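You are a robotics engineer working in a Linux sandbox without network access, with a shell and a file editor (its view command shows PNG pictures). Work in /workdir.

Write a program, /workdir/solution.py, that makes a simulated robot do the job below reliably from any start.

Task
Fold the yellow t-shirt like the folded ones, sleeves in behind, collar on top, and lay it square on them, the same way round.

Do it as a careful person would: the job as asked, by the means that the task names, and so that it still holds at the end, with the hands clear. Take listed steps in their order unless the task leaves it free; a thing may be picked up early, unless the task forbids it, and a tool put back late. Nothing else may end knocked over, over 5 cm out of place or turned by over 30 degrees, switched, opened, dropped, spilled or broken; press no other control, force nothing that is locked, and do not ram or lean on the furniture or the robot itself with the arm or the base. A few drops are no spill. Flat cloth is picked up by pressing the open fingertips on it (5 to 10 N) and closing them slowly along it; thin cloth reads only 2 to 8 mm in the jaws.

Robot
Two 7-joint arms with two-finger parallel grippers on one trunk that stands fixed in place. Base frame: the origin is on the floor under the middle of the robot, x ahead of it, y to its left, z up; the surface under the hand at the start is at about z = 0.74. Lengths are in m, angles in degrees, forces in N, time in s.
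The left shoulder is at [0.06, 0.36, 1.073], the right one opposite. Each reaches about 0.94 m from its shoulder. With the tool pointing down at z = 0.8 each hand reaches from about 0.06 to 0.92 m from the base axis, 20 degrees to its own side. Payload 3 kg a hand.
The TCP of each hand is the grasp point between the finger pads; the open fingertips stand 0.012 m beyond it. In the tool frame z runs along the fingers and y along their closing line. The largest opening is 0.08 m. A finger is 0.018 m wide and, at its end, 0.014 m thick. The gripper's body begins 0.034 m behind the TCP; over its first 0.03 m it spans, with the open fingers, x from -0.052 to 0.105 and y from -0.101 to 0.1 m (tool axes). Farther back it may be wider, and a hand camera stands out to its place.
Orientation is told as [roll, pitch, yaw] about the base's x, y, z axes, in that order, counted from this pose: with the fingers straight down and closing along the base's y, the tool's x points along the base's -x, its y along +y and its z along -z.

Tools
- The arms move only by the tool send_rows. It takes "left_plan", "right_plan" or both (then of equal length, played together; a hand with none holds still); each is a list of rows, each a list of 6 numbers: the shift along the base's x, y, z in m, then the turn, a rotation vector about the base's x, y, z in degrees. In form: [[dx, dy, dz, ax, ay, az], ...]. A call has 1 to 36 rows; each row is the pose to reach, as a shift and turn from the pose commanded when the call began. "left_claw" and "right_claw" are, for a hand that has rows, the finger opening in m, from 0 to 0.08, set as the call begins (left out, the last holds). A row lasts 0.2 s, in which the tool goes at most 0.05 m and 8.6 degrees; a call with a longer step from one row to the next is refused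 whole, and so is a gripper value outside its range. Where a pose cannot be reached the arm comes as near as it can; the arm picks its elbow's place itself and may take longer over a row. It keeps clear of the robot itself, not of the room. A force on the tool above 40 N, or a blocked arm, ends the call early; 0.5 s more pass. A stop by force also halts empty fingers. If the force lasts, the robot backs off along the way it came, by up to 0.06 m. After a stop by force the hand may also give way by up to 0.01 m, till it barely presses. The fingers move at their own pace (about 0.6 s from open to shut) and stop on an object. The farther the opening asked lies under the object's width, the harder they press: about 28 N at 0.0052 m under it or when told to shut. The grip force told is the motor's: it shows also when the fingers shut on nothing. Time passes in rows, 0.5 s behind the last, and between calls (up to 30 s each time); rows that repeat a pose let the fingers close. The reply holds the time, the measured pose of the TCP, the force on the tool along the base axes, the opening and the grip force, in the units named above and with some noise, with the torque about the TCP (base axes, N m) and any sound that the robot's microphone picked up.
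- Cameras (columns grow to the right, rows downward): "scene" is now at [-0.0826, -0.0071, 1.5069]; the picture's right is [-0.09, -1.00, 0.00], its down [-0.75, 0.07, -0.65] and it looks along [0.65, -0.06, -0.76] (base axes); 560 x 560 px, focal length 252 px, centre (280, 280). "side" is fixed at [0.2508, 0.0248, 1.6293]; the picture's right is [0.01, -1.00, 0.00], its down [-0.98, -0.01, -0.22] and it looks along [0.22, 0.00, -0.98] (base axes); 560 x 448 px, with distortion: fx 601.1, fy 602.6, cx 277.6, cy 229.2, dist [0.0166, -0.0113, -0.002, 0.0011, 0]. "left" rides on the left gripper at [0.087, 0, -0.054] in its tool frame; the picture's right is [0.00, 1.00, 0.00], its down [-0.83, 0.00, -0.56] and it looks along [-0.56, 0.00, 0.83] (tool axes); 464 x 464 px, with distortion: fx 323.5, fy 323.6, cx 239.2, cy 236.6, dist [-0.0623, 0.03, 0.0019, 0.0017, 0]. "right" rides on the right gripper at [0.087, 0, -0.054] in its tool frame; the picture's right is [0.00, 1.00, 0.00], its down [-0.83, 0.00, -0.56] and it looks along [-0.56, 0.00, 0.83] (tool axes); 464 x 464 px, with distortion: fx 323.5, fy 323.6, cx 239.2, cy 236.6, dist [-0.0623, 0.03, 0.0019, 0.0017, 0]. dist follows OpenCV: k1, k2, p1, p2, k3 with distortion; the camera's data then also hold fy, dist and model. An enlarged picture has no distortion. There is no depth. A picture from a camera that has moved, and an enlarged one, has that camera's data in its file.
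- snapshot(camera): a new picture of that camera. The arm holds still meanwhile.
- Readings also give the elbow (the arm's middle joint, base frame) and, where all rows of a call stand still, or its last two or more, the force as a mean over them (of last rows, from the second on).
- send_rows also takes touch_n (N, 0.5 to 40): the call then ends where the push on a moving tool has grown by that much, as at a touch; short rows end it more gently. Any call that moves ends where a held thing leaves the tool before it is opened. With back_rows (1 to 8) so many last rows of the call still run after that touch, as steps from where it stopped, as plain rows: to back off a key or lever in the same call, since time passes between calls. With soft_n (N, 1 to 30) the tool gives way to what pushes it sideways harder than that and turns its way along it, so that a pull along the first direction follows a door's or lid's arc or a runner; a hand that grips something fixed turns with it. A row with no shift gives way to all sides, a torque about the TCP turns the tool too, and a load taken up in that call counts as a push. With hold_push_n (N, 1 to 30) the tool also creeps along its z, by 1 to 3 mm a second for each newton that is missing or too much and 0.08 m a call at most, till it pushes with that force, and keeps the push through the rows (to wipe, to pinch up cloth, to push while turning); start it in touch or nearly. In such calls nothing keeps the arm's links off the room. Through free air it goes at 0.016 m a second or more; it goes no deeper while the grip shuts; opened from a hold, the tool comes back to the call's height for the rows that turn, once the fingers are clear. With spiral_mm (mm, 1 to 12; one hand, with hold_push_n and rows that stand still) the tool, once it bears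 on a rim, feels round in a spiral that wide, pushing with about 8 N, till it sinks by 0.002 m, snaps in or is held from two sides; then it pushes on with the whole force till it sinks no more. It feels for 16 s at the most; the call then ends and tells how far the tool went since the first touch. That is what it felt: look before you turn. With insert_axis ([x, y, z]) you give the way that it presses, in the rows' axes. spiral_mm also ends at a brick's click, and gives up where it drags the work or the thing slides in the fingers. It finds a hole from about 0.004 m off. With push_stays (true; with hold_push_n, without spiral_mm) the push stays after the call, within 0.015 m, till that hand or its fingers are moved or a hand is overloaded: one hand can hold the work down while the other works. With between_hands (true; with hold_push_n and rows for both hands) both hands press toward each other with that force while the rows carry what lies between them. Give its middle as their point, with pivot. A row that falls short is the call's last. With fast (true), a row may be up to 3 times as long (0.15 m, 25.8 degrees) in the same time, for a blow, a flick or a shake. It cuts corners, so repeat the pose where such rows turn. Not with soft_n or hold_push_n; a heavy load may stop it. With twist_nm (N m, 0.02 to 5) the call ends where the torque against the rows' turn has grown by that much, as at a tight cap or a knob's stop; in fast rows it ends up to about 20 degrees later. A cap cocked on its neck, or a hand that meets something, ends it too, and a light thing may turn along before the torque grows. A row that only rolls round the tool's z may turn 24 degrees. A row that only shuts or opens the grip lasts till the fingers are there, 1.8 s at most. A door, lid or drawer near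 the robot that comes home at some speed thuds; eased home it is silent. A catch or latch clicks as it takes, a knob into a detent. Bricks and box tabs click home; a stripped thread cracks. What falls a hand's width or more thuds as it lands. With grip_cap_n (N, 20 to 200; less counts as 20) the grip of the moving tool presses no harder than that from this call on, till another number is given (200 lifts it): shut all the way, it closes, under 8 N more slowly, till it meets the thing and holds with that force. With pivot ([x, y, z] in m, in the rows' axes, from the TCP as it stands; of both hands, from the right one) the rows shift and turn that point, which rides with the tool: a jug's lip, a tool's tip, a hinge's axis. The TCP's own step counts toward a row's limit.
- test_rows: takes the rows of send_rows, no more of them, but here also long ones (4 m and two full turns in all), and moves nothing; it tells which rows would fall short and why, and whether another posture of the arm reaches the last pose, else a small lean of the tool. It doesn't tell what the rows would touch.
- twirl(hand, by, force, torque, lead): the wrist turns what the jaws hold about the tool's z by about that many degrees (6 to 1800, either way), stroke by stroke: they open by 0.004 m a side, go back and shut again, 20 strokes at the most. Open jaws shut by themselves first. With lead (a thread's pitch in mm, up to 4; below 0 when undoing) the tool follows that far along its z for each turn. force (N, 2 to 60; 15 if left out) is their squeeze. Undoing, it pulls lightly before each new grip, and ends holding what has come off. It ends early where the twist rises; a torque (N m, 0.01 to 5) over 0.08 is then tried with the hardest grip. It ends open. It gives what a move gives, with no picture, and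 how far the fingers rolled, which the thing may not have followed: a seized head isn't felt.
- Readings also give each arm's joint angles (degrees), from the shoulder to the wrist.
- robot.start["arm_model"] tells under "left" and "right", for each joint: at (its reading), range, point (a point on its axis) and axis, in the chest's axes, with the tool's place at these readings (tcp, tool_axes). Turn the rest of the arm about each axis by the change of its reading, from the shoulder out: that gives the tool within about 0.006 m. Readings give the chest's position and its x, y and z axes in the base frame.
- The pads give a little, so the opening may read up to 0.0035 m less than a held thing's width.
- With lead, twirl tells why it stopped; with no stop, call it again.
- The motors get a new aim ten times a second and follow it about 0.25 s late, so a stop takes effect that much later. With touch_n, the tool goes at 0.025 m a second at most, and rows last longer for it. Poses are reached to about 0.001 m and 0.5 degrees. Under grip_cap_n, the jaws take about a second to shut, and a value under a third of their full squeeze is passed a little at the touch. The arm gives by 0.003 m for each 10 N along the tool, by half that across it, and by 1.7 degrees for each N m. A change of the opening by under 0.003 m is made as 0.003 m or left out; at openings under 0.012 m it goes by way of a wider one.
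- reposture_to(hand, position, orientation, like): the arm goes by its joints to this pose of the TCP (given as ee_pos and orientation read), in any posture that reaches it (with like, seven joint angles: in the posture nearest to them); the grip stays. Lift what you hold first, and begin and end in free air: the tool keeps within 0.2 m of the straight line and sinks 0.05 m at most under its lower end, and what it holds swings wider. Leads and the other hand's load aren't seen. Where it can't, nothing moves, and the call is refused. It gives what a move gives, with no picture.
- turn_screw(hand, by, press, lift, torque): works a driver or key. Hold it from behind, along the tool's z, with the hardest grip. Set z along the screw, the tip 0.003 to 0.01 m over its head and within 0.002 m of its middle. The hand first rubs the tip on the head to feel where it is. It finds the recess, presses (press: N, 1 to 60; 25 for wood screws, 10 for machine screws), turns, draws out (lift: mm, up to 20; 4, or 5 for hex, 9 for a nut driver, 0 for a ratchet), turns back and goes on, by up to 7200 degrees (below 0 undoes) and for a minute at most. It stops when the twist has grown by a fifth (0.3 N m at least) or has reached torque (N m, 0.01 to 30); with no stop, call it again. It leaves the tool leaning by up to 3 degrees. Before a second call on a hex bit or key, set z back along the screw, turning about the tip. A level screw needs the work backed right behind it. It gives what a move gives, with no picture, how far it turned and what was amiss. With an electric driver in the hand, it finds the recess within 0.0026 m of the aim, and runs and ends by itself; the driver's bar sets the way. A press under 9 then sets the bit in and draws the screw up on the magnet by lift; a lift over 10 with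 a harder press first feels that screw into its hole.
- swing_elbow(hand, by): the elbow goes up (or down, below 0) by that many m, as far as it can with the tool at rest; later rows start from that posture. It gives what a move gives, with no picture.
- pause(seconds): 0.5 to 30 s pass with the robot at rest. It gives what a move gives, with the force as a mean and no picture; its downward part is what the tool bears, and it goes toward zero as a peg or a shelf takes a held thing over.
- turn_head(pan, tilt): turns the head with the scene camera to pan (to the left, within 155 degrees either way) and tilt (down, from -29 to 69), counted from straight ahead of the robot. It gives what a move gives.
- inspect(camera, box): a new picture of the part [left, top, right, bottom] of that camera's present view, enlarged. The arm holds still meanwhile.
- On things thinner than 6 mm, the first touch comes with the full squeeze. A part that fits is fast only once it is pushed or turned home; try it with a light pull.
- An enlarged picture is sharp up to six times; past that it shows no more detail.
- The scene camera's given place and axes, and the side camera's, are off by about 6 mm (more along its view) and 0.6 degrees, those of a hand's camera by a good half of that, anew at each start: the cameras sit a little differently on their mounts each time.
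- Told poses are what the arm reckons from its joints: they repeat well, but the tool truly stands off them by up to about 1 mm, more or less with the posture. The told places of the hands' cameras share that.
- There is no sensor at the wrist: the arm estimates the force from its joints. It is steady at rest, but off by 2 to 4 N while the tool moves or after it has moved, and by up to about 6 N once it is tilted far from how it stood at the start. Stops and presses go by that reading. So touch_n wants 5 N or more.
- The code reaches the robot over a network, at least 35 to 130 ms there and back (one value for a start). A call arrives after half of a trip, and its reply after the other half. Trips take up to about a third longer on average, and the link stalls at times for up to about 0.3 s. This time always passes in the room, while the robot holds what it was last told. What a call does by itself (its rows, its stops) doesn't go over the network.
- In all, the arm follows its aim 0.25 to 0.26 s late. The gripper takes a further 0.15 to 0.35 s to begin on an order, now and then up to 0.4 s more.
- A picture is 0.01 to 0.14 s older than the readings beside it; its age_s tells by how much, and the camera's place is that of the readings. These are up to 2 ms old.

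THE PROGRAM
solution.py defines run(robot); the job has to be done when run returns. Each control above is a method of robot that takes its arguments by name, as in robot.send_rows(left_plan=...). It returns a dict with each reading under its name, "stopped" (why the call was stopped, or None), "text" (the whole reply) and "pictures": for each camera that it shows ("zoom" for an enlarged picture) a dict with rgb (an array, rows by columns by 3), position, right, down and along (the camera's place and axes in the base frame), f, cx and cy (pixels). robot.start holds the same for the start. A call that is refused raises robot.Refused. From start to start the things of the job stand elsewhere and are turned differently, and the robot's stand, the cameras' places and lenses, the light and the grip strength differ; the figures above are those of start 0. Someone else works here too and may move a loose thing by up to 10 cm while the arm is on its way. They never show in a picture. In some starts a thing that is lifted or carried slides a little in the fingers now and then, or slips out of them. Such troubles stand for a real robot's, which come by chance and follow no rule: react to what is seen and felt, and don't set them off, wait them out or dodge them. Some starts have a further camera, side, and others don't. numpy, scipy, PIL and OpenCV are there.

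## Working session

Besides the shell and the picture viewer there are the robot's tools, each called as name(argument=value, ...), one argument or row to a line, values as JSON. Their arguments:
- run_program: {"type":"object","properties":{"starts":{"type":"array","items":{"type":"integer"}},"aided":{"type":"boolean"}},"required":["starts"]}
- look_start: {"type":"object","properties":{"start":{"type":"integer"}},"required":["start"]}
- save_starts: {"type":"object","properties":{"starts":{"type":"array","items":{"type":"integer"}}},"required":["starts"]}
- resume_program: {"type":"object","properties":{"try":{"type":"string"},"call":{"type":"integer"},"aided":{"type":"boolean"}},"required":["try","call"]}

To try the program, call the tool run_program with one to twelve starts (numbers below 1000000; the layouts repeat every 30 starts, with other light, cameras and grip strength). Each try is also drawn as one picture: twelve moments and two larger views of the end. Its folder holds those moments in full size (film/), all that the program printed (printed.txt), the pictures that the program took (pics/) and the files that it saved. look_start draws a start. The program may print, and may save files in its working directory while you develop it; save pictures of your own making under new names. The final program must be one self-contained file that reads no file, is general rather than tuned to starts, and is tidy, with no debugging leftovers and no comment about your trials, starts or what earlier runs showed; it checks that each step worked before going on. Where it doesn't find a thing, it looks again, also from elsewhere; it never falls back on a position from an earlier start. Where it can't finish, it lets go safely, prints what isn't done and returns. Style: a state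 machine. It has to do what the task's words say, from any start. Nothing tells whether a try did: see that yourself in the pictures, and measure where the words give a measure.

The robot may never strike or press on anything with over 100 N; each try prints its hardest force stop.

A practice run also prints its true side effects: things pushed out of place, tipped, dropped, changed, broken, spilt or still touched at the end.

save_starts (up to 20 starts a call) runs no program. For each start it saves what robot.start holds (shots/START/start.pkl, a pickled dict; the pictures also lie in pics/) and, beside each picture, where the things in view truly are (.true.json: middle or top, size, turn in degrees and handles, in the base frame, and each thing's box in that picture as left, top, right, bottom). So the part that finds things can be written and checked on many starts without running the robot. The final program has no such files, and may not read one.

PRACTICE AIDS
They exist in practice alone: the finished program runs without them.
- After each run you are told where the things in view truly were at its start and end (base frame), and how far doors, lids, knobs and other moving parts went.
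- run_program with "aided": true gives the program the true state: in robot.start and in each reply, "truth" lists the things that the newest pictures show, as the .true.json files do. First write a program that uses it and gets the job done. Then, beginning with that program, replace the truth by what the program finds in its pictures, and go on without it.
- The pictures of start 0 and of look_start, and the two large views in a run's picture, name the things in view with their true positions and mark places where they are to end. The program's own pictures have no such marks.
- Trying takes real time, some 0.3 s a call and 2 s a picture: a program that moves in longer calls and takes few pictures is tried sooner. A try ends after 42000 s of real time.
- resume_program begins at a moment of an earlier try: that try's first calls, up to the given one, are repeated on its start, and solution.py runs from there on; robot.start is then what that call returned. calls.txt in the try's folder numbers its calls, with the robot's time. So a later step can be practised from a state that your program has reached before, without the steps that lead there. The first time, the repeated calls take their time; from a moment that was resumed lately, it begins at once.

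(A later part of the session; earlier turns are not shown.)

```bash
cd /workdir; sed -n 40,145p runs/027_start141/log.txt | cut -c1-260
```

```text
STATE fold_side
REACH -0.124
#28 send t=44.3 w=490 left_c=0.031 right_=0.031 | l [0.37,-0.077,0.821] [0,0,7] Fz=1.4 gap=31.2 g=0 E=[0.21,0.22,1.33] | r [0.699,-0.11,0.821] [0,0,68] Fz=-1.3 gap=31.2 g=0 E=[0.32,-0.28,1.25] 
#29 snapshot {'camera': 'left'}
closeup [0.003 0.012] 0.997
#30 snapshot {'camera': 'right'}
closeup [0.006 0.011] 0.996
#31 send t=45.4 w=500 | l [0.373,-0.066,0.759] [0,0,8] Fz=0.7 gap=31.2 g=0 E=[0.24,0.2,1.3] | r [0.705,-0.098,0.76] [0,0,68] Fz=0.3 gap=31.2 g=0 E=[0.35,-0.27,1.2] 
#32 send t=47.3 w=544 hold_p=7.0 | l [0.373,-0.066,0.754] [0,0,8] Fz=8.4 gap=31.5 g=1 E=[0.24,0.2,1.29] | r [0.706,-0.098,0.755] [0,0,68] Fz=8.1 gap=31.2 g=0 E=[0.35,-0.27,1.2] 
#33 send t=49.1 w=592 hold_p=7.0 left_c=0.0 right_=0.0 | l [0.373,-0.066,0.755] [0,0,8] Fz=8.1 gap=3.0 g=26 E=[0.24,0.2,1.29] | r [0.706,-0.098,0.755] [0,0,68] Fz=7.5 gap=2.5 g=26 E=[0.35,-0.27,1.2] 
PINCH [3.0, 2.5]
#34 send t=54.2 w=741 | l [0.362,0.025,0.763] [0,0,5] Fz=2.1 gap=3.0 g=26 E=[0.23,0.24,1.33] | r [0.664,0.136,0.767] [0,0,-55] Fz=2.1 gap=2.5 g=26 E=[0.3,-0.14,1.11] 
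#35 send t=55.4 w=772 left_c=0.02 right_=0.02 | l [0.362,0.025,0.762] [0,0,5] Fz=1.0 gap=20.0 g=0 E=[0.23,0.24,1.33] | r [0.664,0.136,0.767] [0,0,-55] Fz=2.3 gap=19.5 g=0 E=[0.3,-0.14,1.11] 
#36 send t=56.3 w=792 | l [0.36,0.056,0.766] [0,0,5] Fz=-0.2 gap=20.0 g=0 E=[0.22,0.25,1.34] | r [0.679,0.147,0.77] [0,0,-55] Fz=-0.3 gap=19.5 g=0 E=[0.31,-0.15,1.04] 
SHORT {'left': [-0.003, 0.03, 0.025], 'right': [0.037, 0.026, 0.026]}
#37 send t=57.5 w=811 | l [0.359,0.057,0.826] [0,0,5] Fz=0.1 gap=20.0 g=0 E=[0.17,0.28,1.37] | r [0.679,0.147,0.83] [0,0,-55] Fz=0.0 gap=19.5 g=0 E=[0.3,-0.15,1.11] 
#38 send t=61.1 w=817 | l [0.401,0.25,0.86] [0,0,0] Fz=0.2 gap=20.0 g=0 E=[0.11,0.34,1.39] | r [0.679,-0.249,0.901] [0,0,0] Fz=0.3 gap=19.5 g=0 E=[0.26,-0.31,1.32] 
#39 repo t=62.8 w=820 | l [0.53,0.3,1.03] [0,0,0] Fz=-0.2 gap=20.0 g=0 E=[0.09,0.35,1.4] 
#40 repo t=64.5 w=823 | r [0.53,-0.3,1.03] [0,0,0] Fz=-0.1 gap=19.5 g=0 E=[0.09,-0.36,1.4] 
STATE check_side
#41 snapshot {'camera': 'scene'}
#42 inspect {'camera': 'scene', 'box': [228, 191, 382, 346]}
FIT [1] 0.632
FIT [1, -1] 0.965
BEYOND 0.001
STATE fold_half
#43 repo t=67.7 w=829 | r [0.555,0.027,1.097] [0,23,-83] Fz=-1.2 gap=19.5 g=0 E=[0.14,-0.26,1.37] 
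#44 snapshot {'camera': 'right'}
#45 repo t=70.7 w=834 | r [0.53,-0.3,1.03] [0,0,0] Fz=3.4 gap=19.5 g=0 E=[0.09,-0.36,1.4] 
REACH -0.007
#46 send t=74.8 w=841 left_c=0.034 right_=0.034 | l [0.736,0.208,0.825] [0,0,-82] Fz=1.1 gap=34.0 g=0 E=[0.34,0.35,1.24] | r [0.753,0.046,0.825] [0,0,98] Fz=1.1 gap=33.5 g=0 E=[0.34,-0.2,1.08] 
#47 snapshot {'camera': 'left'}
closeup [0.001 0.003] 0.99
#48 snapshot {'camera': 'right'}
closeup [ 0.005 -0.004] 0.989
#49 send t=76.1 w=854 | l [0.736,0.21,0.763] [0,0,-82] Fz=0.4 gap=34.0 g=0 E=[0.36,0.35,1.2] | r [0.756,0.041,0.781] [0,0,98] Fz=0.0 gap=33.5 g=0 E=[0.34,-0.2,1.05] 
SHORT {'left': [0.0, 0.001, -0.0], 'right': [0.002, 0.001, -0.018]}
#50 send t=78.0 w=902 hold_p=7.0 | l [0.737,0.21,0.757] [0,0,-82] Fz=7.5 gap=34.5 g=1 E=[0.36,0.35,1.2] | r [0.755,0.04,0.77] [0,0,98] Fz=1.1 gap=33.5 g=0 E=[0.34,-0.2,1.04] 
#51 send t=83.8 w=1043 hold_p=7.0 left_c=0.0 right_=0.0 | l [0.737,0.21,0.757] [0,0,-82] Fz=7.0 gap=3.0 g=26 E=[0.36,0.35,1.2] | r [0.754,0.039,0.763] [0,0,98] Fz=2.6 gap=0.0 g=20 E=[0.34,-0.2,1.04] 
#52 send t=85.1 w=1071 | r [0.755,0.04,0.766] [-1,0,98] Fz=0.8 gap=0.0 g=20 E=[0.34,-0.2,1.04] 
#53 send t=86.7 w=1098 right_=0.034 | r [0.755,0.04,0.766] [-1,0,98] Fz=0.6 gap=34.0 g=0 E=[0.34,-0.2,1.04] 
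#54 send t=87.5 w=1118 | r [0.756,0.04,0.795] [-1,0,98] Fz=-1.0 gap=34.0 g=0 E=[0.34,-0.2,1.07] 
#55 send t=88.6 w=1144 | r [0.752,0.041,0.764] [0,0,98] Fz=1.6 gap=34.0 g=0 E=[0.34,-0.2,1.03] 
#56 send t=90.2 w=1187 hold_p=7.0 | r [0.751,0.04,0.757] [0,0,98] Fz=3.1 gap=34.0 g=0 E=[0.34,-0.2,1.02] 
#57 send t=96.0 w=1344 hold_p=7.0 right_=0.0 | r [0.751,0.04,0.757] [0,0,98] Fz=7.2 gap=6.0 g=4 E=[0.34,-0.2,1.03] 
#58 send t=97.1 w=1376 | r [0.751,0.04,0.757] [0,0,98] Fz=2.2 gap=5.5 g=3 E=[0.34,-0.2,1.04] 
#59 send t=98.3 w=1409 right_=0.03 | r [0.75,0.04,0.757] [0,0,98] Fz=1.3 gap=30.5 g=0 E=[0.34,-0.2,1.04] 
#60 send t=99.1 w=1437 | r [0.75,0.04,0.786] [0,0,98] Fz=0.2 gap=30.5 g=0 E=[0.34,-0.2,1.08] 
#61 send t=100.2 w=1472 | r [0.754,0.041,0.774] [0,0,98] Fz=1.1 gap=30.5 g=0 E=[0.34,-0.2,1.03] 
SHORT {'right': [0.001, 0.0, -0.01]}
#62 send t=102.0 w=1529 hold_p=7.0 | r [0.753,0.04,0.765] [0,0,98] Fz=1.6 gap=30.5 g=0 E=[0.34,-0.2,1.02] 
#63 send t=103.4 w=1573 hold_p=7.0 right_=0.0 | r [0.753,0.04,0.763] [0,0,98] Fz=1.4 gap=0.0 g=19 E=[0.34,-0.2,1.02] 
#64 send t=104.5 w=1609 | r [0.752,0.04,0.765] [0,0,98] Fz=-1.0 gap=0.0 g=18 E=[0.34,-0.2,1.04] 
TROUBLE fold_half the cloth could not be pinched
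STATE recover
#65 send t=105.3 w=1633 | l [0.738,0.21,0.757] [0,0,-82] Fz=7.1 gap=3.0 g=26 E=[0.36,0.35,1.2] 
#66 send t=107.0 w=1689 left_c=0.03 right_=0.03 | l [0.738,0.21,0.758] [0,0,-82] Fz=2.4 gap=30.0 g=0 E=[0.36,0.35,1.2] | r [0.752,0.04,0.765] [0,0,98] Fz=-0.8 gap=30.0 g=0 E=[0.34,-0.2,1.04] 
#67 send t=107.9 w=1716 | l [0.736,0.21,0.837] [0,0,-82] Fz=0.1 gap=30.0 g=0 E=[0.34,0.35,1.25] | r [0.753,0.04,0.842] [0,0,98] Fz=0.1 gap=30.0 g=0 E=[0.34,-0.2,1.11] 
#68 send t=112.3 w=1727 | l [0.737,0.25,0.901] [0,0,0] Fz=0.8 gap=30.0 g=0 E=[0.31,0.33,1.29] | r [0.753,-0.249,0.901] [0,0,0] Fz=0.5 gap=30.0 g=0 E=[0.31,-0.28,1.27] 
#69 repo t=114.3 w=1733 | l [0.529,0.3,1.03] [0,0,0] Fz=1.3 gap=30.0 g=0 E=[0.09,0.35,1.4] 
#70 repo t=116.4 w=1738 | r [0.53,-0.3,1.03] [0,0,0] Fz=1.4 gap=30.0 g=0 E=[0.09,-0.36,1.4] 
STATE check_side
#71 snapshot {'camera': 'scene'}
#72 inspect {'camera': 'scene', 'box': [229, 191, 380, 341]}
FIT [1] 0.63
FIT [1, -1] 0.956
BEYOND 0.0
STATE fold_half
#73 repo t=119.7 w=1751 | r [0.565,0.03,1.096] [0,23,-82] Fz=-0.9 gap=30.0 g=0 E=[0.15,-0.24,1.36] 
#74 snapshot {'camera': 'right'}
#75 repo t=122.7 w=1761 | r [0.53,-0.3,1.03] [0,0,0] Fz=0.2 gap=30.0 g=0 E=[0.09,-0.36,1.4] 
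REACH -0.001
#76 send t=126.9 w=1773 left_c=0.034 right_=0.034 | l [0.737,0.211,0.826] [0,0,-82] Fz=0.4 gap=34.0 g=0 E=[0.34,0.36,1.24] | r [0.754,0.048,0.826] [0,0,97] Fz=2.1 gap=34.0 g=0 E=[0.34,-0.2,1.08] 
#77 snapshot {'camera': 'left'}
closeup [0.001 0.006] 0.984
#78 snapshot {'camera': 'right'}
closeup [ 0.006 -0.005] 0.989
#79 send t=128.0 w=1778 | l [0.738,0.216,0.79] [0,0,-82] Fz=0.7 gap=34.0 g=0 E=[0.35,0.36,1.22] | r [0.756,0.047,0.819] [0,0,97] Fz=1.0 gap=34.0 g=0 E=[0.34,-0.2,1.06] 
SHORT {'left': [-0.0, 0.001, -0.027], 'right': [0.007, -0.001, -0.056]}
#80 send t=130.0 w=1782 hold_p=7.0 | l [0.738,0.217,0.778] [0,0,-82] Fz=1.1 gap=34.0 g=0 E=[0.36,0.36,1.21] | r [0.754,0.046,0.809] [0,0,97] Fz=2.2 gap=34.0 g=0 E=[0.34,-0.2,1.06] 
#81 send t=131.3 w=1791 hold_p=7.0 left_c=0.0 right_=0.0 | l [0.738,0.216,0.774] [0,0,-82] Fz=1.0 gap=0.0 g=19 E=[0.36,0.36,1.21] | r [0.754,0.046,0.806] [0,0,97] Fz=3.7 gap=0.0 g=20 E=[0.34,-0.2,1.06] 
#82 send t=132.5 w=1798 | l [0.738,0.217,0.776] [0,0,-82] Fz=0.8 gap=0.0 g=19 E=[0.36,0.36,1.21] | r [0.754,0.046,0.809] [0,0,97] Fz=0.2 gap=0.0 g=20 E=[0.34,-0.2,1.06] 
#83 send t=133.6 w=1801 left_c=0.034 | l [0.738,0.217,0.776] [0,0,-82] Fz=0.7 gap=34.0 g=0 E=[0.36,0.36,1.21] 
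#84 send t=134.8 w=1803 right_=0.034 | r [0.754,0.046,0.809] [0,0,97] Fz=-0.3 gap=34.0 g=0 E=[0.34,-0.2,1.06] 
#85 send t=135.7 w=1806 | l [0.738,0.217,0.807] [0,0,-82] Fz=3.0 gap=34.0 g=0 E=[0.35,0.36,1.23] | r [0.754,0.046,0.84] [0,0,97] Fz=0.6 gap=34.0 g=0 E=[0.35,-0.2,1.09] 
#86 send t=136.7 w=1808 | l [0.733,0.216,0.79] [0,0,-82] Fz=0.1 gap=34.0 g=0 E=[0.35,0.36,1.22] | r [0.756,0.045,0.803] [0,0,98] Fz=1.1 gap=34.0 g=0 E=[0.34,-0.2,1.04] 
SHORT {'left': [0.0, 0.0, -0.026], 'right': [0.002, 0.001, -0.04]}
#87 send t=138.2 w=1814 hold_p=7.0 | l [0.733,0.216,0.777] [0,0,-82] Fz=1.5 gap=34.0 g=0 E=[0.35,0.36,1.21] | r [0.755,0.044,0.791] [0,0,98] Fz=1.0 gap=34.0 g=0 E=[0.34,-0.2,1.03] 
#88 send t=139.6 w=1818 hold_p=7.0 left_c=0.0 right_=0.0 | l [0.733,0.216,0.775] [0,0,-81] Fz=0.6 gap=0.0 g=20 E=[0.36,0.36,1.21] | r [0.755,0.044,0.788] [0,0,98] Fz=0.0 gap=0.0 g=20 E=[0.34,-0.2,1.03] 
#89 send t=140.7 w=1821 | l [0.733,0.216,0.778] [0,0,-81] Fz=0.9 gap=0.0 g=20 E=[0.35,0.36,1.22] | r [0.755,0.044,0.79] [0,0,98] Fz=0.9 gap=0.0 g=20 E=[0.34,-0.2,1.03] 
#90 send t=141.9 w=1823 left_c=0.034 | l [0.733,0.216,0.778] [0,0,-81] Fz=0.8 gap=34.0 g=0 E=[0.35,0.36,1.22] 
#91 send t=143.1 w=1826 right_=0.034 | r [0.755,0.044,0.79] [0,0,98] Fz=1.0 gap=34.0 g=0 E=[0.34,-0.2,1.03] 
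#92 send t=144.1 w=1828 | l [0.733,0.216,0.807] [0,0,-81] Fz=-0.1 gap=34.0 g=0 E=[0.34,0.36,1.23] | r [0.755,0.044,0.821] [0,0,98] Fz=1.4 gap=34.0 g=0 E=[0.35,-0.2,1.09] 
#93 send t=145.1 w=1840 | l [0.728,0.215,0.764] [0,0,-82] Fz=1.8 gap=34.0 g=0 E=[0.36,0.36,1.21] | r [0.751,0.044,0.772] [0,0,98] Fz=1.0 gap=34.0 g=0 E=[0.34,-0.2,1.03] 
SHORT {'left': [0.0, 0.001, -0.001], 'right': [0.002, 0.001, -0.009]}
#94 send t=146.5 w=1885 hold_p=7.0 | l [0.728,0.214,0.758] [0,0,-82] Fz=2.6 gap=34.0 g=0 E=[0.36,0.36,1.21] | r [0.75,0.043,0.763] [0,0,98] Fz=2.6 gap=34.0 g=0 E=[0.34,-0.2,1.03] 
#95 send t=152.2 w=2071 hold_p=7.0 left_c=0.0 right_=0.0 | l [0.729,0.215,0.756] [0,0,-82] Fz=6.7 gap=6.5 g=6 E=[0.36,0.36,1.2] | r [0.75,0.043,0.759] [0,0,98] Fz=6.8 gap=2.5 g=26 E=[0.34,-0.2,1.02] 
#96 send t=153.4 w=2115 | l [0.728,0.215,0.757] [0,0,-82] Fz=3.0 gap=6.3 g=5 E=[0.36,0.36,1.21] 
PINCH [6.3, 2.5]
#97 send t=156.8 w=2248 | l [0.386,0.164,0.781] [15,-12,-85] Fz=0.6 gap=6.0 g=4 E=[0.24,0.28,1.34] | r [0.411,-0.006,0.779] [-15,-12,101] Fz=1.1 gap=2.2 g=26 E=[0.22,-0.21,1.32] 
#98 send t=157.8 w=2284 left_c=0.024 right_=0.024 | l [0.386,0.164,0.781] [15,-12,-85] Fz=0.2 gap=24.0 g=0 E=[0.24,0.28,1.34] | r [0.412,-0.006,0.779] [-16,-12,102] Fz=0.3 gap=24.3 g=0 E=[0.22,-0.21,1.32] 
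#99 send t=159.9 w=2360 | l [0.32,0.155,0.807] [-5,-12,-80] Fz=-1.0 gap=24.0 g=0 E=[0.19,0.36,1.37] | r [0.346,-0.016,0.806] [5,-12,97] Fz=0.1 gap=24.3 g=0 E=[0.21,-0.27,1.35] 
#100 send t=161.0 w=2371 | l [0.32,0.155,0.842] [-5,-12,-80] Fz=0.6 gap=24.0 g=0 E=[0.15,0.39,1.39] | r [0.346,-0.016,0.842] [5,-12,97] Fz=-2.1 gap=24.3 g=0 E=[0.17,-0.28,1.37] 
#101 send t=165.2 w=2380 | l [0.4,0.25,0.861] [0,0,0] Fz=-1.1 gap=24.0 g=0 E=[0.12,0.37,1.39] | r [0.4,-0.25,0.86] [0,0,0] Fz=1.2 gap=24.3 g=0 E=[0.1,-0.32,1.39] 
#102 repo t=169.7 w=2389 | l [0.53,0.3,1.03] [0,0,0] Fz=1.1 gap=24.0 g=0 E=[0.09,0.35,1.4] 
#103 repo t=171.6 w=2393 | r [0.53,-0.3,1.03] [0,0,0] Fz=-0.1 gap=24.3 g=0 E=[0.09,-0.36,1.4] 
```

View /workdir/runs/027_start134/film.png

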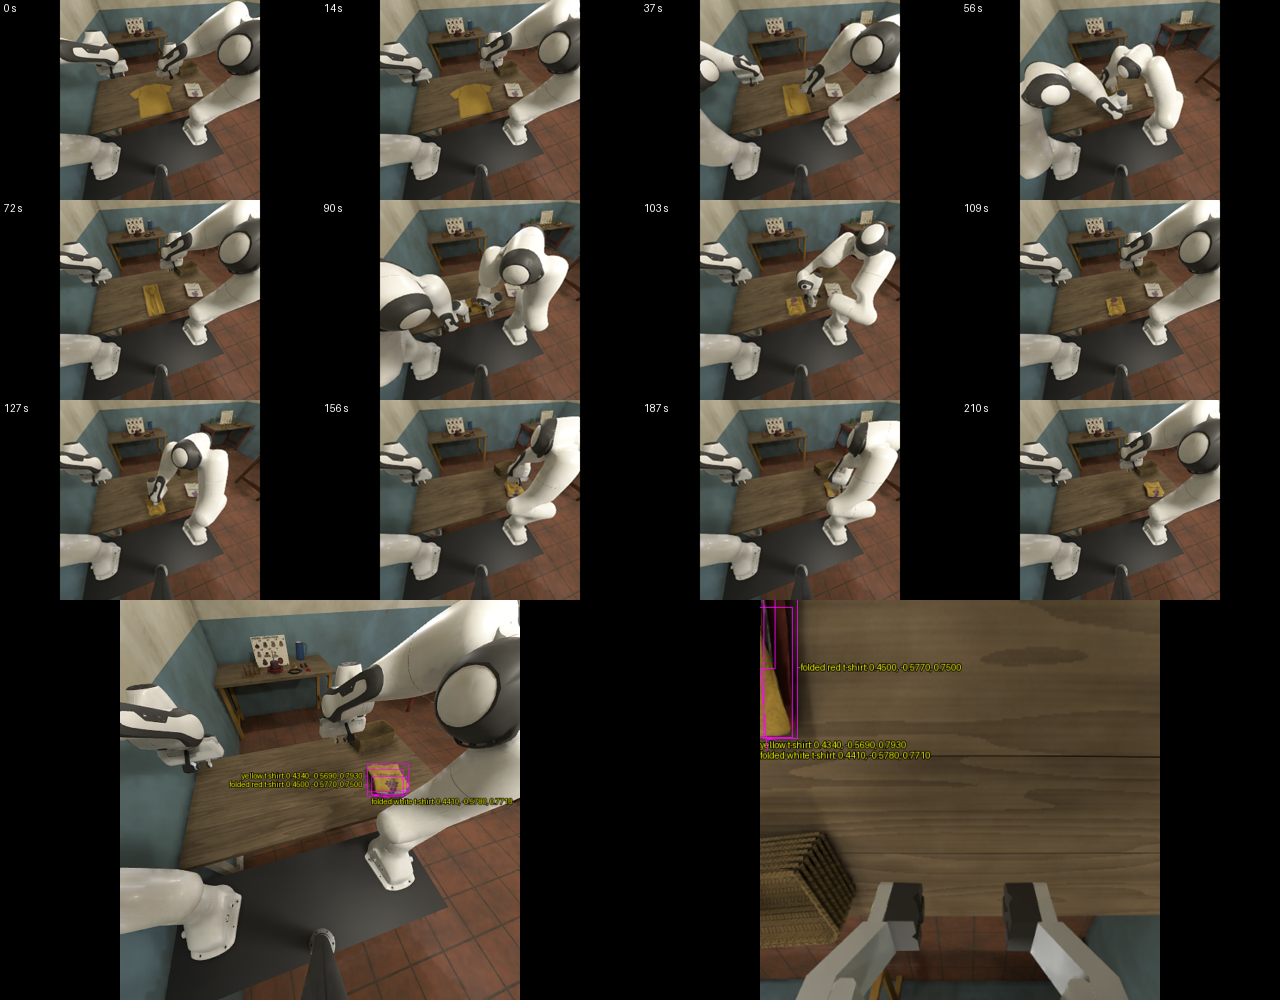

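```bash
cd /workdir; cat > dev/t9.py <<'E'
import glob,re
rows=[]
for f in sorted(glob.glob('runs/02[0-9]*/log.txt')):
    L=open(f).read().split('\n'); st=None
    for i,l in enumerate(L):
        if l.startswith('STATE'): st=l.split()[1]
        if l.startswith('REACH'):
            blk=[]
            for m in L[i+1:]:
                if m.startswith('STATE') or m.startswith('PINCH'): 
                    blk.append(m); break
                blk.append(m)
            sh=[m for m in blk if m.startswith('SHORT')]
            e=[re.findall(r'E=\[([^\]]*)\]',m) for m in blk if 'hold_p' in m]
            p=[re.findall(r'\| (\w) (\[[^\]]*\] \[[^\]]*\])',m) for m in blk if 'hold_p' in m]
            rows.append((float(l.split()[1]),st,f.split('/')[1],len(sh),blk[-1],e[:1],p[:1]))
for r in sorted(rows,reverse=True)[:45]: print(*r)
E
python3 dev/t9.py | cut -c1-260
```

```text
0.019 fold_half 027_start144 0 STATE pull_nearer [] []
0.012 fold_half 022_start84 0 STATE pull_nearer [] []
-0.001 fold_half 027_start141 3 PINCH [6.3, 2.5] [['0.36,0.36,1.21', '0.34,-0.2,1.06']] [[('l', '[0.738,0.217,0.778] [0,0,-82]'), ('r', '[0.754,0.046,0.809] [0,0,97]')]]
-0.005 fold_half 022_start81 0 PINCH [4.1, 5.9] [['0.35,0.35,1.23', '0.34,-0.2,1.04']] [[('l', '[0.724,0.225,0.783] [0,0,-81]'), ('r', '[0.751,0.05,0.79] [0,0,99]')]]
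-0.007 fold_half 027_start141 2 STATE recover [['0.36,0.35,1.2', '0.34,-0.2,1.04']] [[('l', '[0.737,0.21,0.757] [0,0,-82]'), ('r', '[0.755,0.04,0.77] [0,0,98]')]]
-0.012 fold_half 026_start85 0 PINCH [2.8, 2.0] [['0.34,0.31,1.23', '0.34,-0.2,1.03']] [[('l', '[0.696,0.196,0.758] [0,0,-69]'), ('r', '[0.759,0.028,0.758] [0,0,111]')]]
-0.024 fold_half 023_start131 0 PINCH [2.2, 2.9] [['0.36,0.22,1.08', '0.36,-0.33,1.21']] [[('l', '[0.738,-0.036,0.756] [0,0,-92]'), ('r', '[0.731,-0.205,0.757] [0,0,88]')]]
-0.028 fold_half 022_start84 0 PINCH [4.0, 2.5] [['0.34,0.32,1.23', '0.35,-0.22,1.09']] [[('l', '[0.696,0.193,0.756] [0,0,-72]'), ('r', '[0.744,0.026,0.756] [0,0,108]')]]
-0.029 fold_half 027_start144 0 PINCH [3.3, 3.0] [['0.33,0.32,1.25', '0.35,-0.22,1.1']] [[('l', '[0.677,0.201,0.757] [0,0,-71]'), ('r', '[0.738,0.026,0.757] [0,0,109]')]]
-0.04 fold_half 023_start122 0 PINCH [2.7, 2.5] [['0.36,0.25,1.11', '0.36,-0.31,1.18']] [[('l', '[0.749,0.012,0.756] [0,0,-91]'), ('r', '[0.747,-0.162,0.757] [0,0,89]')]]
-0.048 fold_half 023_start130 0 PINCH [3.2, 3.0] [['0.36,0.24,1.13', '0.35,-0.31,1.21']] [[('l', '[0.74,0.015,0.758] [0,0,-101]'), ('r', '[0.71,-0.151,0.755] [0,0,79]')]]
-0.053 fold_half 023_start129 0 PINCH [2.9, 2.9] [['0.34,0.28,1.21', '0.36,-0.25,1.13']] [[('l', '[0.712,0.156,0.757] [0,0,-78]'), ('r', '[0.743,-0.025,0.757] [0,0,102]')]]
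-0.055 fold_half 026_start83 0 PINCH [2.3, 3.0] [['0.36,0.28,1.18', '0.36,-0.25,1.14']] [[('l', '[0.727,0.095,0.756] [0,0,-78]'), ('r', '[0.762,-0.08,0.756] [0,0,102]')]]
-0.055 fold_half 026_start62 0 PINCH [2.6, 2.6] [['0.36,0.25,1.14', '0.36,-0.31,1.19']] [[('l', '[0.741,0.027,0.757] [0,0,-89]'), ('r', '[0.745,-0.167,0.756] [0,0,92]')]]
-0.055 fold_half 022_start86 0 PINCH [2.6, 2.9] [['0.34,0.29,1.22', '0.36,-0.26,1.14']] [[('l', '[0.692,0.13,0.756] [0,0,-72]'), ('r', '[0.748,-0.047,0.756] [0,0,108]')]]
-0.056 fold_half 026_start79 0 PINCH [3.6, 2.8] [['0.36,0.26,1.14', '0.37,-0.29,1.15']] [[('l', '[0.754,0.064,0.757] [0,0,-87]'), ('r', '[0.767,-0.118,0.756] [0,0,93]')]]
-0.057 fold_half 026_start79 0 PINCH [2.8, 2.8] [['0.36,0.26,1.14', '0.37,-0.29,1.17']] [[('l', '[0.75,0.055,0.757] [0,0,-88]'), ('r', '[0.754,-0.126,0.757] [0,0,92]')]]
-0.057 fold_half 023_start132 0 PINCH [3.8, 6.5] [['0.37,0.3,1.17', '0.36,-0.25,1.15']] [[('l', '[0.758,0.137,0.756] [0,0,-96]'), ('r', '[0.735,-0.031,0.757] [0,0,83]')]]
-0.057 fold_half 022_start87 0 PINCH [2.9, 2.7] [['0.36,0.28,1.17', '0.37,-0.26,1.14']] [[('l', '[0.74,0.106,0.757] [0,0,-85]'), ('r', '[0.762,-0.072,0.756] [0,0,96]')]]
-0.058 fold_half 027_start146 0 PINCH [2.6, 2.6] [['0.34,0.29,1.23', '0.36,-0.26,1.13']] [[('l', '[0.689,0.143,0.757] [0,0,-72]'), ('r', '[0.749,-0.041,0.757] [0,0,108]')]]
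-0.059 fold_half 027_start143 0 PINCH [3.0, 3.0] [['0.36,0.28,1.18', '0.37,-0.27,1.14']] [[('l', '[0.731,0.086,0.756] [0,0,-80]'), ('r', '[0.766,-0.082,0.756] [0,0,100]')]]
-0.061 fold_side 022_start84 0 PINCH [3.6, 2.5] [['0.25,0.17,1.26', '0.37,-0.28,1.16']] [[('l', '[0.423,-0.131,0.754] [0,0,17]'), ('r', '[0.758,-0.109,0.754] [0,0,77]')]]
-0.062 fold_half 026_start132 0 PINCH [3.8, 3.0] [['0.37,0.3,1.16', '0.36,-0.25,1.15']] [[('l', '[0.758,0.132,0.756] [0,0,-98]'), ('r', '[0.735,-0.038,0.757] [0,0,82]')]]
-0.064 fold_half 026_start60 0 PINCH [2.7, 2.7] [['0.36,0.26,1.15', '0.34,-0.3,1.23']] [[('l', '[0.734,0.034,0.754] [0,0,-103]'), ('r', '[0.684,-0.149,0.756] [0,0,77]')]]
-0.068 fold_half 027_start123 0 PINCH [3.0, 3.0] [['0.36,0.25,1.16', '0.37,-0.3,1.17']] [[('l', '[0.727,0.037,0.756] [0,0,-81]'), ('r', '[0.756,-0.139,0.756] [0,0,99]')]]
-0.068 fold_half 023_start127 0 PINCH [2.5, 2.8] [['0.36,0.26,1.16', '0.36,-0.3,1.2']] [[('l', '[0.729,0.042,0.756] [0,0,-89]'), ('r', '[0.726,-0.14,0.756] [0,0,91]')]]
-0.07 fold_half 023_start138 0 PINCH [2.0, 2.7] [['0.36,0.28,1.16', '0.36,-0.28,1.17']] [[('l', '[0.752,0.098,0.757] [0,0,-95]'), ('r', '[0.733,-0.082,0.756] [0,0,85]')]]
-0.072 fold_half 023_start120 0 PINCH [3.0, 2.1] [['0.36,0.26,1.16', '0.34,-0.3,1.22']] [[('l', '[0.73,0.041,0.757] [0,0,-101]'), ('r', '[0.694,-0.132,0.756] [0,0,79]')]]
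-0.073 fold_half 022_start73 0 PINCH [3.5, 3.2] [['0.36,0.27,1.16', '0.36,-0.28,1.16']] [[('l', '[0.744,0.092,0.756] [0,0,-88]'), ('r', '[0.745,-0.088,0.756] [0,0,92]')]]
-0.073 fold_half 022_start68 0 PINCH [2.6, 2.6] [['0.35,0.24,1.16', '0.36,-0.32,1.21']] [[('l', '[0.706,-0.003,0.757] [0,0,-83]'), ('r', '[0.73,-0.185,0.757] [0,0,97]')]]
-0.075 fold_half 026_start61 0 PINCH [3.0, 2.7] [['0.36,0.29,1.2', '0.36,-0.26,1.17']] [[('l', '[0.716,0.112,0.755] [0,0,-85]'), ('r', '[0.73,-0.059,0.757] [0,0,95]')]]
-0.075 fold_half 022_start63 0 PINCH [2.8, 2.8] [['0.35,0.25,1.16', '0.37,-0.3,1.17']] [[('l', '[0.724,0.041,0.758] [0,0,-80]'), ('r', '[0.754,-0.132,0.756] [0,0,101]')]]
-0.076 fold_half 027_start128 0 PINCH [3.4, 2.8] [['0.35,0.23,1.16', '0.36,-0.33,1.2']] [[('l', '[0.705,0.0,0.757] [0,0,-82]'), ('r', '[0.73,-0.18,0.755] [0,0,98]')]]
-0.077 fold_half 026_start82 0 PINCH [4.3, 2.8] [['0.36,0.27,1.16', '0.35,-0.29,1.2']] [[('l', '[0.732,0.061,0.756] [0,0,-98]'), ('r', '[0.704,-0.108,0.757] [0,0,81]')]]
-0.081 fold_half 027_start149 0 PINCH [2.8, 2.8] [['0.35,0.27,1.2', '0.36,-0.28,1.17']] [[('l', '[0.697,0.077,0.756] [0,0,-74]'), ('r', '[0.738,-0.084,0.756] [0,0,106]')]]
-0.081 fold_half 026_start88 0 PINCH [2.6, 2.6] [['0.37,0.29,1.16', '0.35,-0.27,1.18']] [[('l', '[0.747,0.102,0.756] [0,0,-101]'), ('r', '[0.713,-0.069,0.756] [0,0,79]')]]
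-0.082 fold_half 023_start121 0 PINCH [1.9, 2.0] [['0.35,0.29,1.2', '0.36,-0.26,1.17']] [[('l', '[0.717,0.122,0.756] [0,0,-88]'), ('r', '[0.725,-0.054,0.756] [0,0,93]')]]
-0.083 fold_side 026_start85 0 PINCH [3.6, 3.9] [['0.25,0.16,1.25', '0.36,-0.29,1.18']] [[('l', '[0.406,-0.16,0.755] [0,0,20]'), ('r', '[0.738,-0.121,0.754] [0,0,78]')]]
-0.083 fold_half 026_start67 0 PINCH [2.7, 3.2] [['0.35,0.26,1.17', '0.35,-0.28,1.2']] [[('l', '[0.717,0.048,0.756] [0,0,-88]'), ('r', '[0.722,-0.135,0.756] [0,0,92]')]]
-0.083 fold_half 022_start77 0 PINCH [2.7, 2.7] [['0.35,0.25,1.17', '0.35,-0.3,1.2']] [[('l', '[0.712,0.027,0.757] [0,0,-87]'), ('r', '[0.718,-0.141,0.757] [0,0,93]')]]
-0.084 fold_half 027_start142 0 PINCH [3.8, 2.9] [['0.36,0.27,1.17', '0.35,-0.28,1.2']] [[('l', '[0.728,0.067,0.757] [0,0,-99]'), ('r', '[0.706,-0.104,0.756] [0,0,80]')]]
-0.085 fold_side 027_start144 0 PINCH [3.6, 3.6] [['0.26,0.17,1.26', '0.37,-0.28,1.16']] [[('l', '[0.42,-0.134,0.754] [0,0,17]'), ('r', '[0.757,-0.108,0.755] [0,0,77]')]]
-0.085 fold_half 023_start135 0 PINCH [3.5, 3.2] [['0.35,0.26,1.18', '0.35,-0.29,1.21']] [[('l', '[0.714,0.05,0.756] [0,0,-92]'), ('r', '[0.708,-0.125,0.757] [0,0,88]')]]
-0.086 fold_half 022_start89 0 PINCH [3.1, 2.9] [['0.34,0.25,1.21', '0.36,-0.28,1.17']] [[('l', '[0.691,0.084,0.757] [0,0,-76]'), ('r', '[0.736,-0.096,0.756] [0,0,104]')]]
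-0.089 fold_half 022_start74 0 PINCH [3.4, 2.2] [['0.35,0.24,1.18', '0.33,-0.32,1.25']] [[('l', '[0.678,-0.015,0.756] [0,0,-93]'), ('r', '[0.668,-0.19,0.756] [0,0,87]')]]
```

```bash
cd /workdir; python3 - <<'E'
import glob,re,collections
c=collections.Counter(); low=[]
for f in sorted(glob.glob('runs/02[2-7]*/log.txt')):
    st=None
    for l in open(f):
        if l.startswith('STATE'): st=l.split()[1]
        if 'hold_p' in l and '_c=' not in l and 'right_=' not in l:
            F=float(re.search(r'hold_p=([\d.]+)',l).group(1))
            fz=[float(x) for x in re.findall(r'Fz=([-\d.]+)',l)]
            c[(st,min(10,int(10*min(fz)/F))//2)]+=1
for k in sorted(c): print(k,c[k])
E
diff <(sed -n '/def withdraw/,/rig.park()/p' runs/023_start120/solution.py) <(sed -n '/def withdraw/,/rig.park()/p' dev/job.py); python3 dev/shots.py 027 4 400 LAID:-1; cat dev/shots.py
```

```text
6,7c6,7
<             if SIDE[hand] * place[1] < 0.18 or place[0] < 0.37:
<                 aside = pose((max(place[0], 0.4), SIDE[hand] * max(0.2, SIDE[hand] * place[1])),
---
>             if SIDE[hand] * place[1] < 0.22 or place[0] < 0.37:
>                 aside = pose((max(place[0], 0.4), SIDE[hand] * max(0.25, SIDE[hand] * place[1])),
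"""shots.py RUN cols size tag[:n],... [starts] : the right-hand picture taken just before the n-th log line with this tag"""
import sys,glob,cv2,re,numpy as np
run,cols,size=sys.argv[1],int(sys.argv[2]),int(sys.argv[3]); tags=[(t.split(':')+['0'])[:2] for t in sys.argv[4].split(',')]
S=sys.argv[5:] or sorted((d.split('start')[1] for d in glob.glob(f'runs/{run}_start*')),key=int); ims=[]
for s in S:
    d=f'runs/{run}_start{s}'; L=open(d+'/log.txt').read().split('\n'); fs=sorted(glob.glob(d+'/pics/*right.png'))
    for tag,n in tags:
        idx=[i for i,l in enumerate(L) if l.startswith(tag)]; im=np.zeros((size*3//4,size,3),'u1')
        if len(idx)>int(n)>=-len(idx):
            k=sum(1 for l in L[:idx[int(n)]] if "snapshot {'camera': 'right'}" in l); snaps=fs[1:]
            if snaps:
                im=cv2.imread(snaps[k-1])[40:280,80:400]; im=cv2.resize(im,(size,size*3//4),interpolation=cv2.INTER_AREA)
                g=min(2.0,max(1,190/np.percentile(im[...,2],97))); im=np.clip(im*g,0,255).astype('u1')
        cv2.putText(im,f's{s} {tag[:4]}{n}',(3,15),0,0.5,(255,255,0),1); ims.append(im)
while len(ims)%cols: ims.append(ims[0]*0)
cv2.imwrite('pics/m.png',np.vstack([np.hstack(ims[i:i+cols]) for i in range(0,len(ims),cols)]))Traceback (most recent call last):
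  File "<stdin>", line 11, in <module>
TypeError: '<' not supported between instances of 'NoneType' and 'str'
```

View /workdir/pics/m.png

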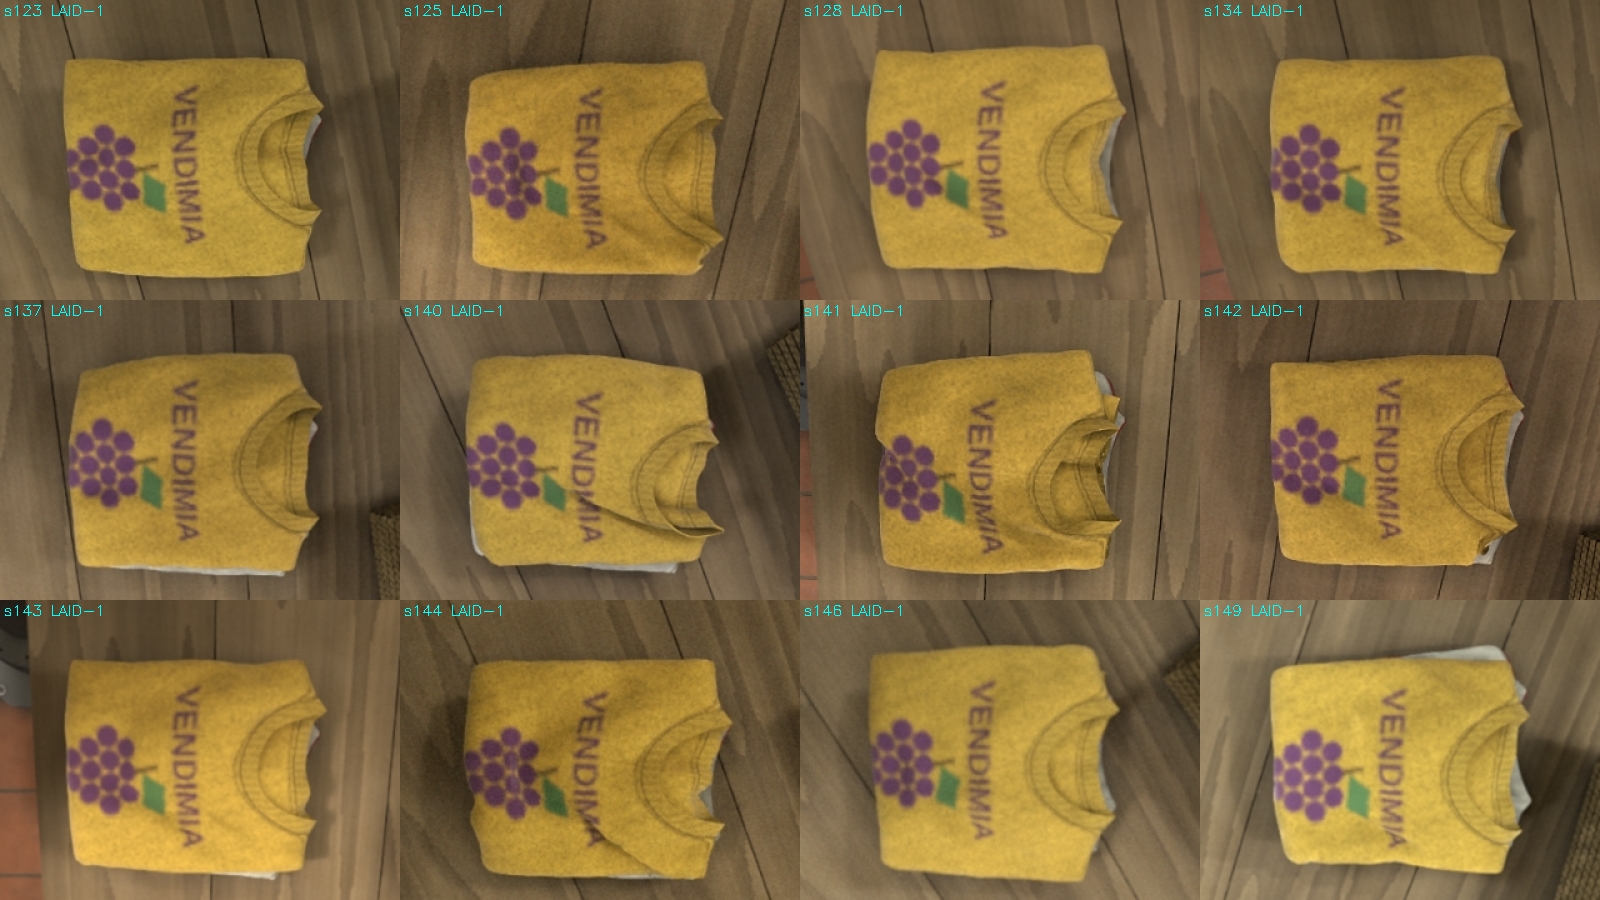

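```bash
cd /workdir; python3 dev/shots.py 027 5 320 PACKET:0,LAID:0,LAID:1,LAID:2,LAID:-1 140 144 149 141 137 143; for s in 140 144 149 141 137 143; do echo s$s; grep -h -E '^(PACKET|LAID|PILE)' runs/027_start$s/log.txt | cut -c1-150; done; python3 - <<'E'
import glob,re,collections
c=collections.Counter(); low=[]
for f in sorted(glob.glob('runs/02[2-7]*/log.txt')):
    st='?'
    for l in open(f):
        if l.startswith('STATE'): st=l.split()[1]
        if 'hold_p' in l and '_c=' not in l and 'right_=' not in l:
            F=float(re.search(r'hold_p=([\d.]+)',l).group(1))
            fz=[float(x) for x in re.findall(r'Fz=([-\d.]+)',l)]
            c[(st,min(10,int(10*min(fz)/F))//2)]+=1
for k in sorted(c): print(k,c[k],end='; ')
E
```

```text
s140
PILE True d=[ 0.528 -0.574] a=-25.6 0.223x0.183 fill 0.95 0.7673997751540612 [0.01  0.    0.    0.001]
PACKET d=[0. 0.] a=0.0 0.213x0.185 fill 0.98 out 0.001  None
PILE True d=[ 0.529 -0.573] a=-25.6 0.223x0.182 fill 0.95 0.7679954418151113 [0.01  0.    0.    0.001]
LAID d=[0.01  0.014] a=6.9 0.208x0.170 fill 0.94 out 0.006 off 0.033 bare 1 None
LAID d=[0.01  0.011] a=4.9 0.209x0.173 fill 0.94 out 0.004 off 0.025 bare 0 None
LAID d=[0.009 0.008] a=3.5 0.207x0.177 fill 0.94 out 0.002 off 0.023 bare 0 None
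LAID d=[0.003 0.008] a=3.0 0.214x0.179 fill 0.95 out 0.001 off 0.016 bare 0 None
s144
PILE True d=[ 0.487 -0.417] a=-24.5 0.222x0.182 fill 0.95 0.7789050327761908 [0.01  0.    0.    0.001]
PACKET d=[0. 0.] a=0.0 0.237x0.198 fill 0.97 out 0.002  None
PILE True d=[ 0.488 -0.411] a=-24.5 0.222x0.181 fill 0.95 0.7783380972964279 [0.01  0.    0.    0.001]
LAID d=[-0.001  0.008] a=2.2 0.217x0.174 fill 0.95 out 0.003 off 0.016 bare 0 None
LAID d=[-0.002  0.006] a=1.2 0.215x0.182 fill 0.96 out 0.004 off 0.008 bare 0 None
LAID d=[-0.006  0.007] a=2.0 0.222x0.183 fill 0.95 out 0.002 off 0.012 bare 0 None
s149
PILE True d=[ 0.548 -0.593] a=26.4 0.222x0.182 fill 0.95 0.7721344155617671 [0.01  0.    0.    0.001]
PACKET d=[0. 0.] a=0.0 0.220x0.179 fill 0.97 out 0.002  None
PILE True d=[ 0.548 -0.593] a=26.4 0.222x0.182 fill 0.95 0.7723109775769372 [0.01  0.    0.    0.001]
LAID d=[-0.006 -0.007] a=-5.8 0.205x0.174 fill 0.97 out 0.004 off 0.023 bare 0 None
LAID d=[-0.005 -0.007] a=-6.0 0.207x0.178 fill 0.97 out 0.006 off 0.022 bare 0 None
LAID d=[-0.008 -0.006] a=-7.3 0.214x0.178 fill 0.97 out 0.004 off 0.024 bare 0 None
s141
PILE True d=[ 0.484 -0.322] a=-0.7 0.222x0.181 fill 0.95 0.7672395094232266 [0.011 0.    0.002 0.001]
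PACKET d=[0. 0.] a=0.0 0.215x0.185 fill 0.97 out 0.001  None
PILE True d=[ 0.485 -0.322] a=-0.7 0.221x0.181 fill 0.96 0.7676594436909814 [ 0.011  0.    -0.     0.001]
LAID d=[ 0.001 -0.004] a=-0.0 0.201x0.174 fill 0.94 out 0.003 off 0.011 bare 0 None
LAID d=[0.001 0.002] a=2.0 0.203x0.187 fill 0.95 out 0.004 off 0.014 bare 0 None
LAID d=[-0.002  0.003] a=3.4 0.210x0.187 fill 0.96 out 0.003 off 0.013 bare 0 None
s137
PILE True d=[ 0.552 -0.435] a=-5.7 0.223x0.182 fill 0.95 0.7685513420932426 [0.01  0.    0.    0.001]
PACKET d=[0. 0.] a=0.0 0.218x0.185 fill 0.97 out 0.003  None
PILE True d=[ 0.552 -0.435] a=-5.7 0.223x0.183 fill 0.95 0.7670580919124701 [0.01  0.001 0.    0.001]
LAID d=[0.005 0.009] a=1.1 0.208x0.172 fill 0.95 out 0.004 off 0.016 bare 0 None
LAID d=[0.005 0.014] a=1.4 0.209x0.185 fill 0.95 out 0.003 off 0.017 bare 0 None
LAID d=[0.001 0.013] a=1.1 0.217x0.185 fill 0.94 out 0.002 off 0.016 bare 0 None
s143
PILE True d=[ 0.397 -0.386] a=-5.8 0.223x0.182 fill 0.95 0.7693538983549515 [0.011 0.    0.001 0.001]
PACKET d=[0. 0.] a=0.0 0.218x0.187 fill 0.98 out 0.001  None
PILE True d=[ 0.397 -0.386] a=-5.8 0.223x0.182 fill 0.95 0.769396112996506 [0.01  0.001 0.    0.001]
LAID d=[0.006 0.001] a=2.9 0.213x0.173 fill 0.96 out 0.003 off 0.015 bare 0 None
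LAID d=[0.004 0.008] a=6.3 0.213x0.181 fill 0.97 out 0.002 off 0.021 bare 0 None
LAID d=[0.001 0.006] a=5.4 0.217x0.182 fill 0.97 out 0.002 off 0.017 bare 0 None
('?', 4) 1; ('flatten', -1) 1; ('flatten', 0) 20; ('flatten', 1) 78; ('flatten', 2) 67; ('flatten', 3) 73; ('flatten', 4) 136; ('flatten', 5) 35; ('fold_half', -1) 1; ('fold_half', 0) 4; ('fold_half', 1) 3; ('fold_half', 2) 1; ('fold_half', 3) 12; ('fold_half', 4) 32; ('fold_half', 5) 5; ('fold_side', 2) 1; ('fold_side', 3) 15; ('fold_side', 4) 62; ('fold_side', 5) 20; ('pick_up', 1) 2; ('pick_up', 2) 4; ('pick_up', 3) 19; ('pick_up', 4) 23; ('pick_up', 5) 5; ('pull_nearer', 3) 1; ('pull_nearer', 4) 1; ('smooth', 0) 7; ('smooth', 1) 35; ('smooth', 2) 25; ('smooth', 3) 7; ('smooth', 4) 5; ('smooth', 5) 1; ('tuck', 5) 1; 
```

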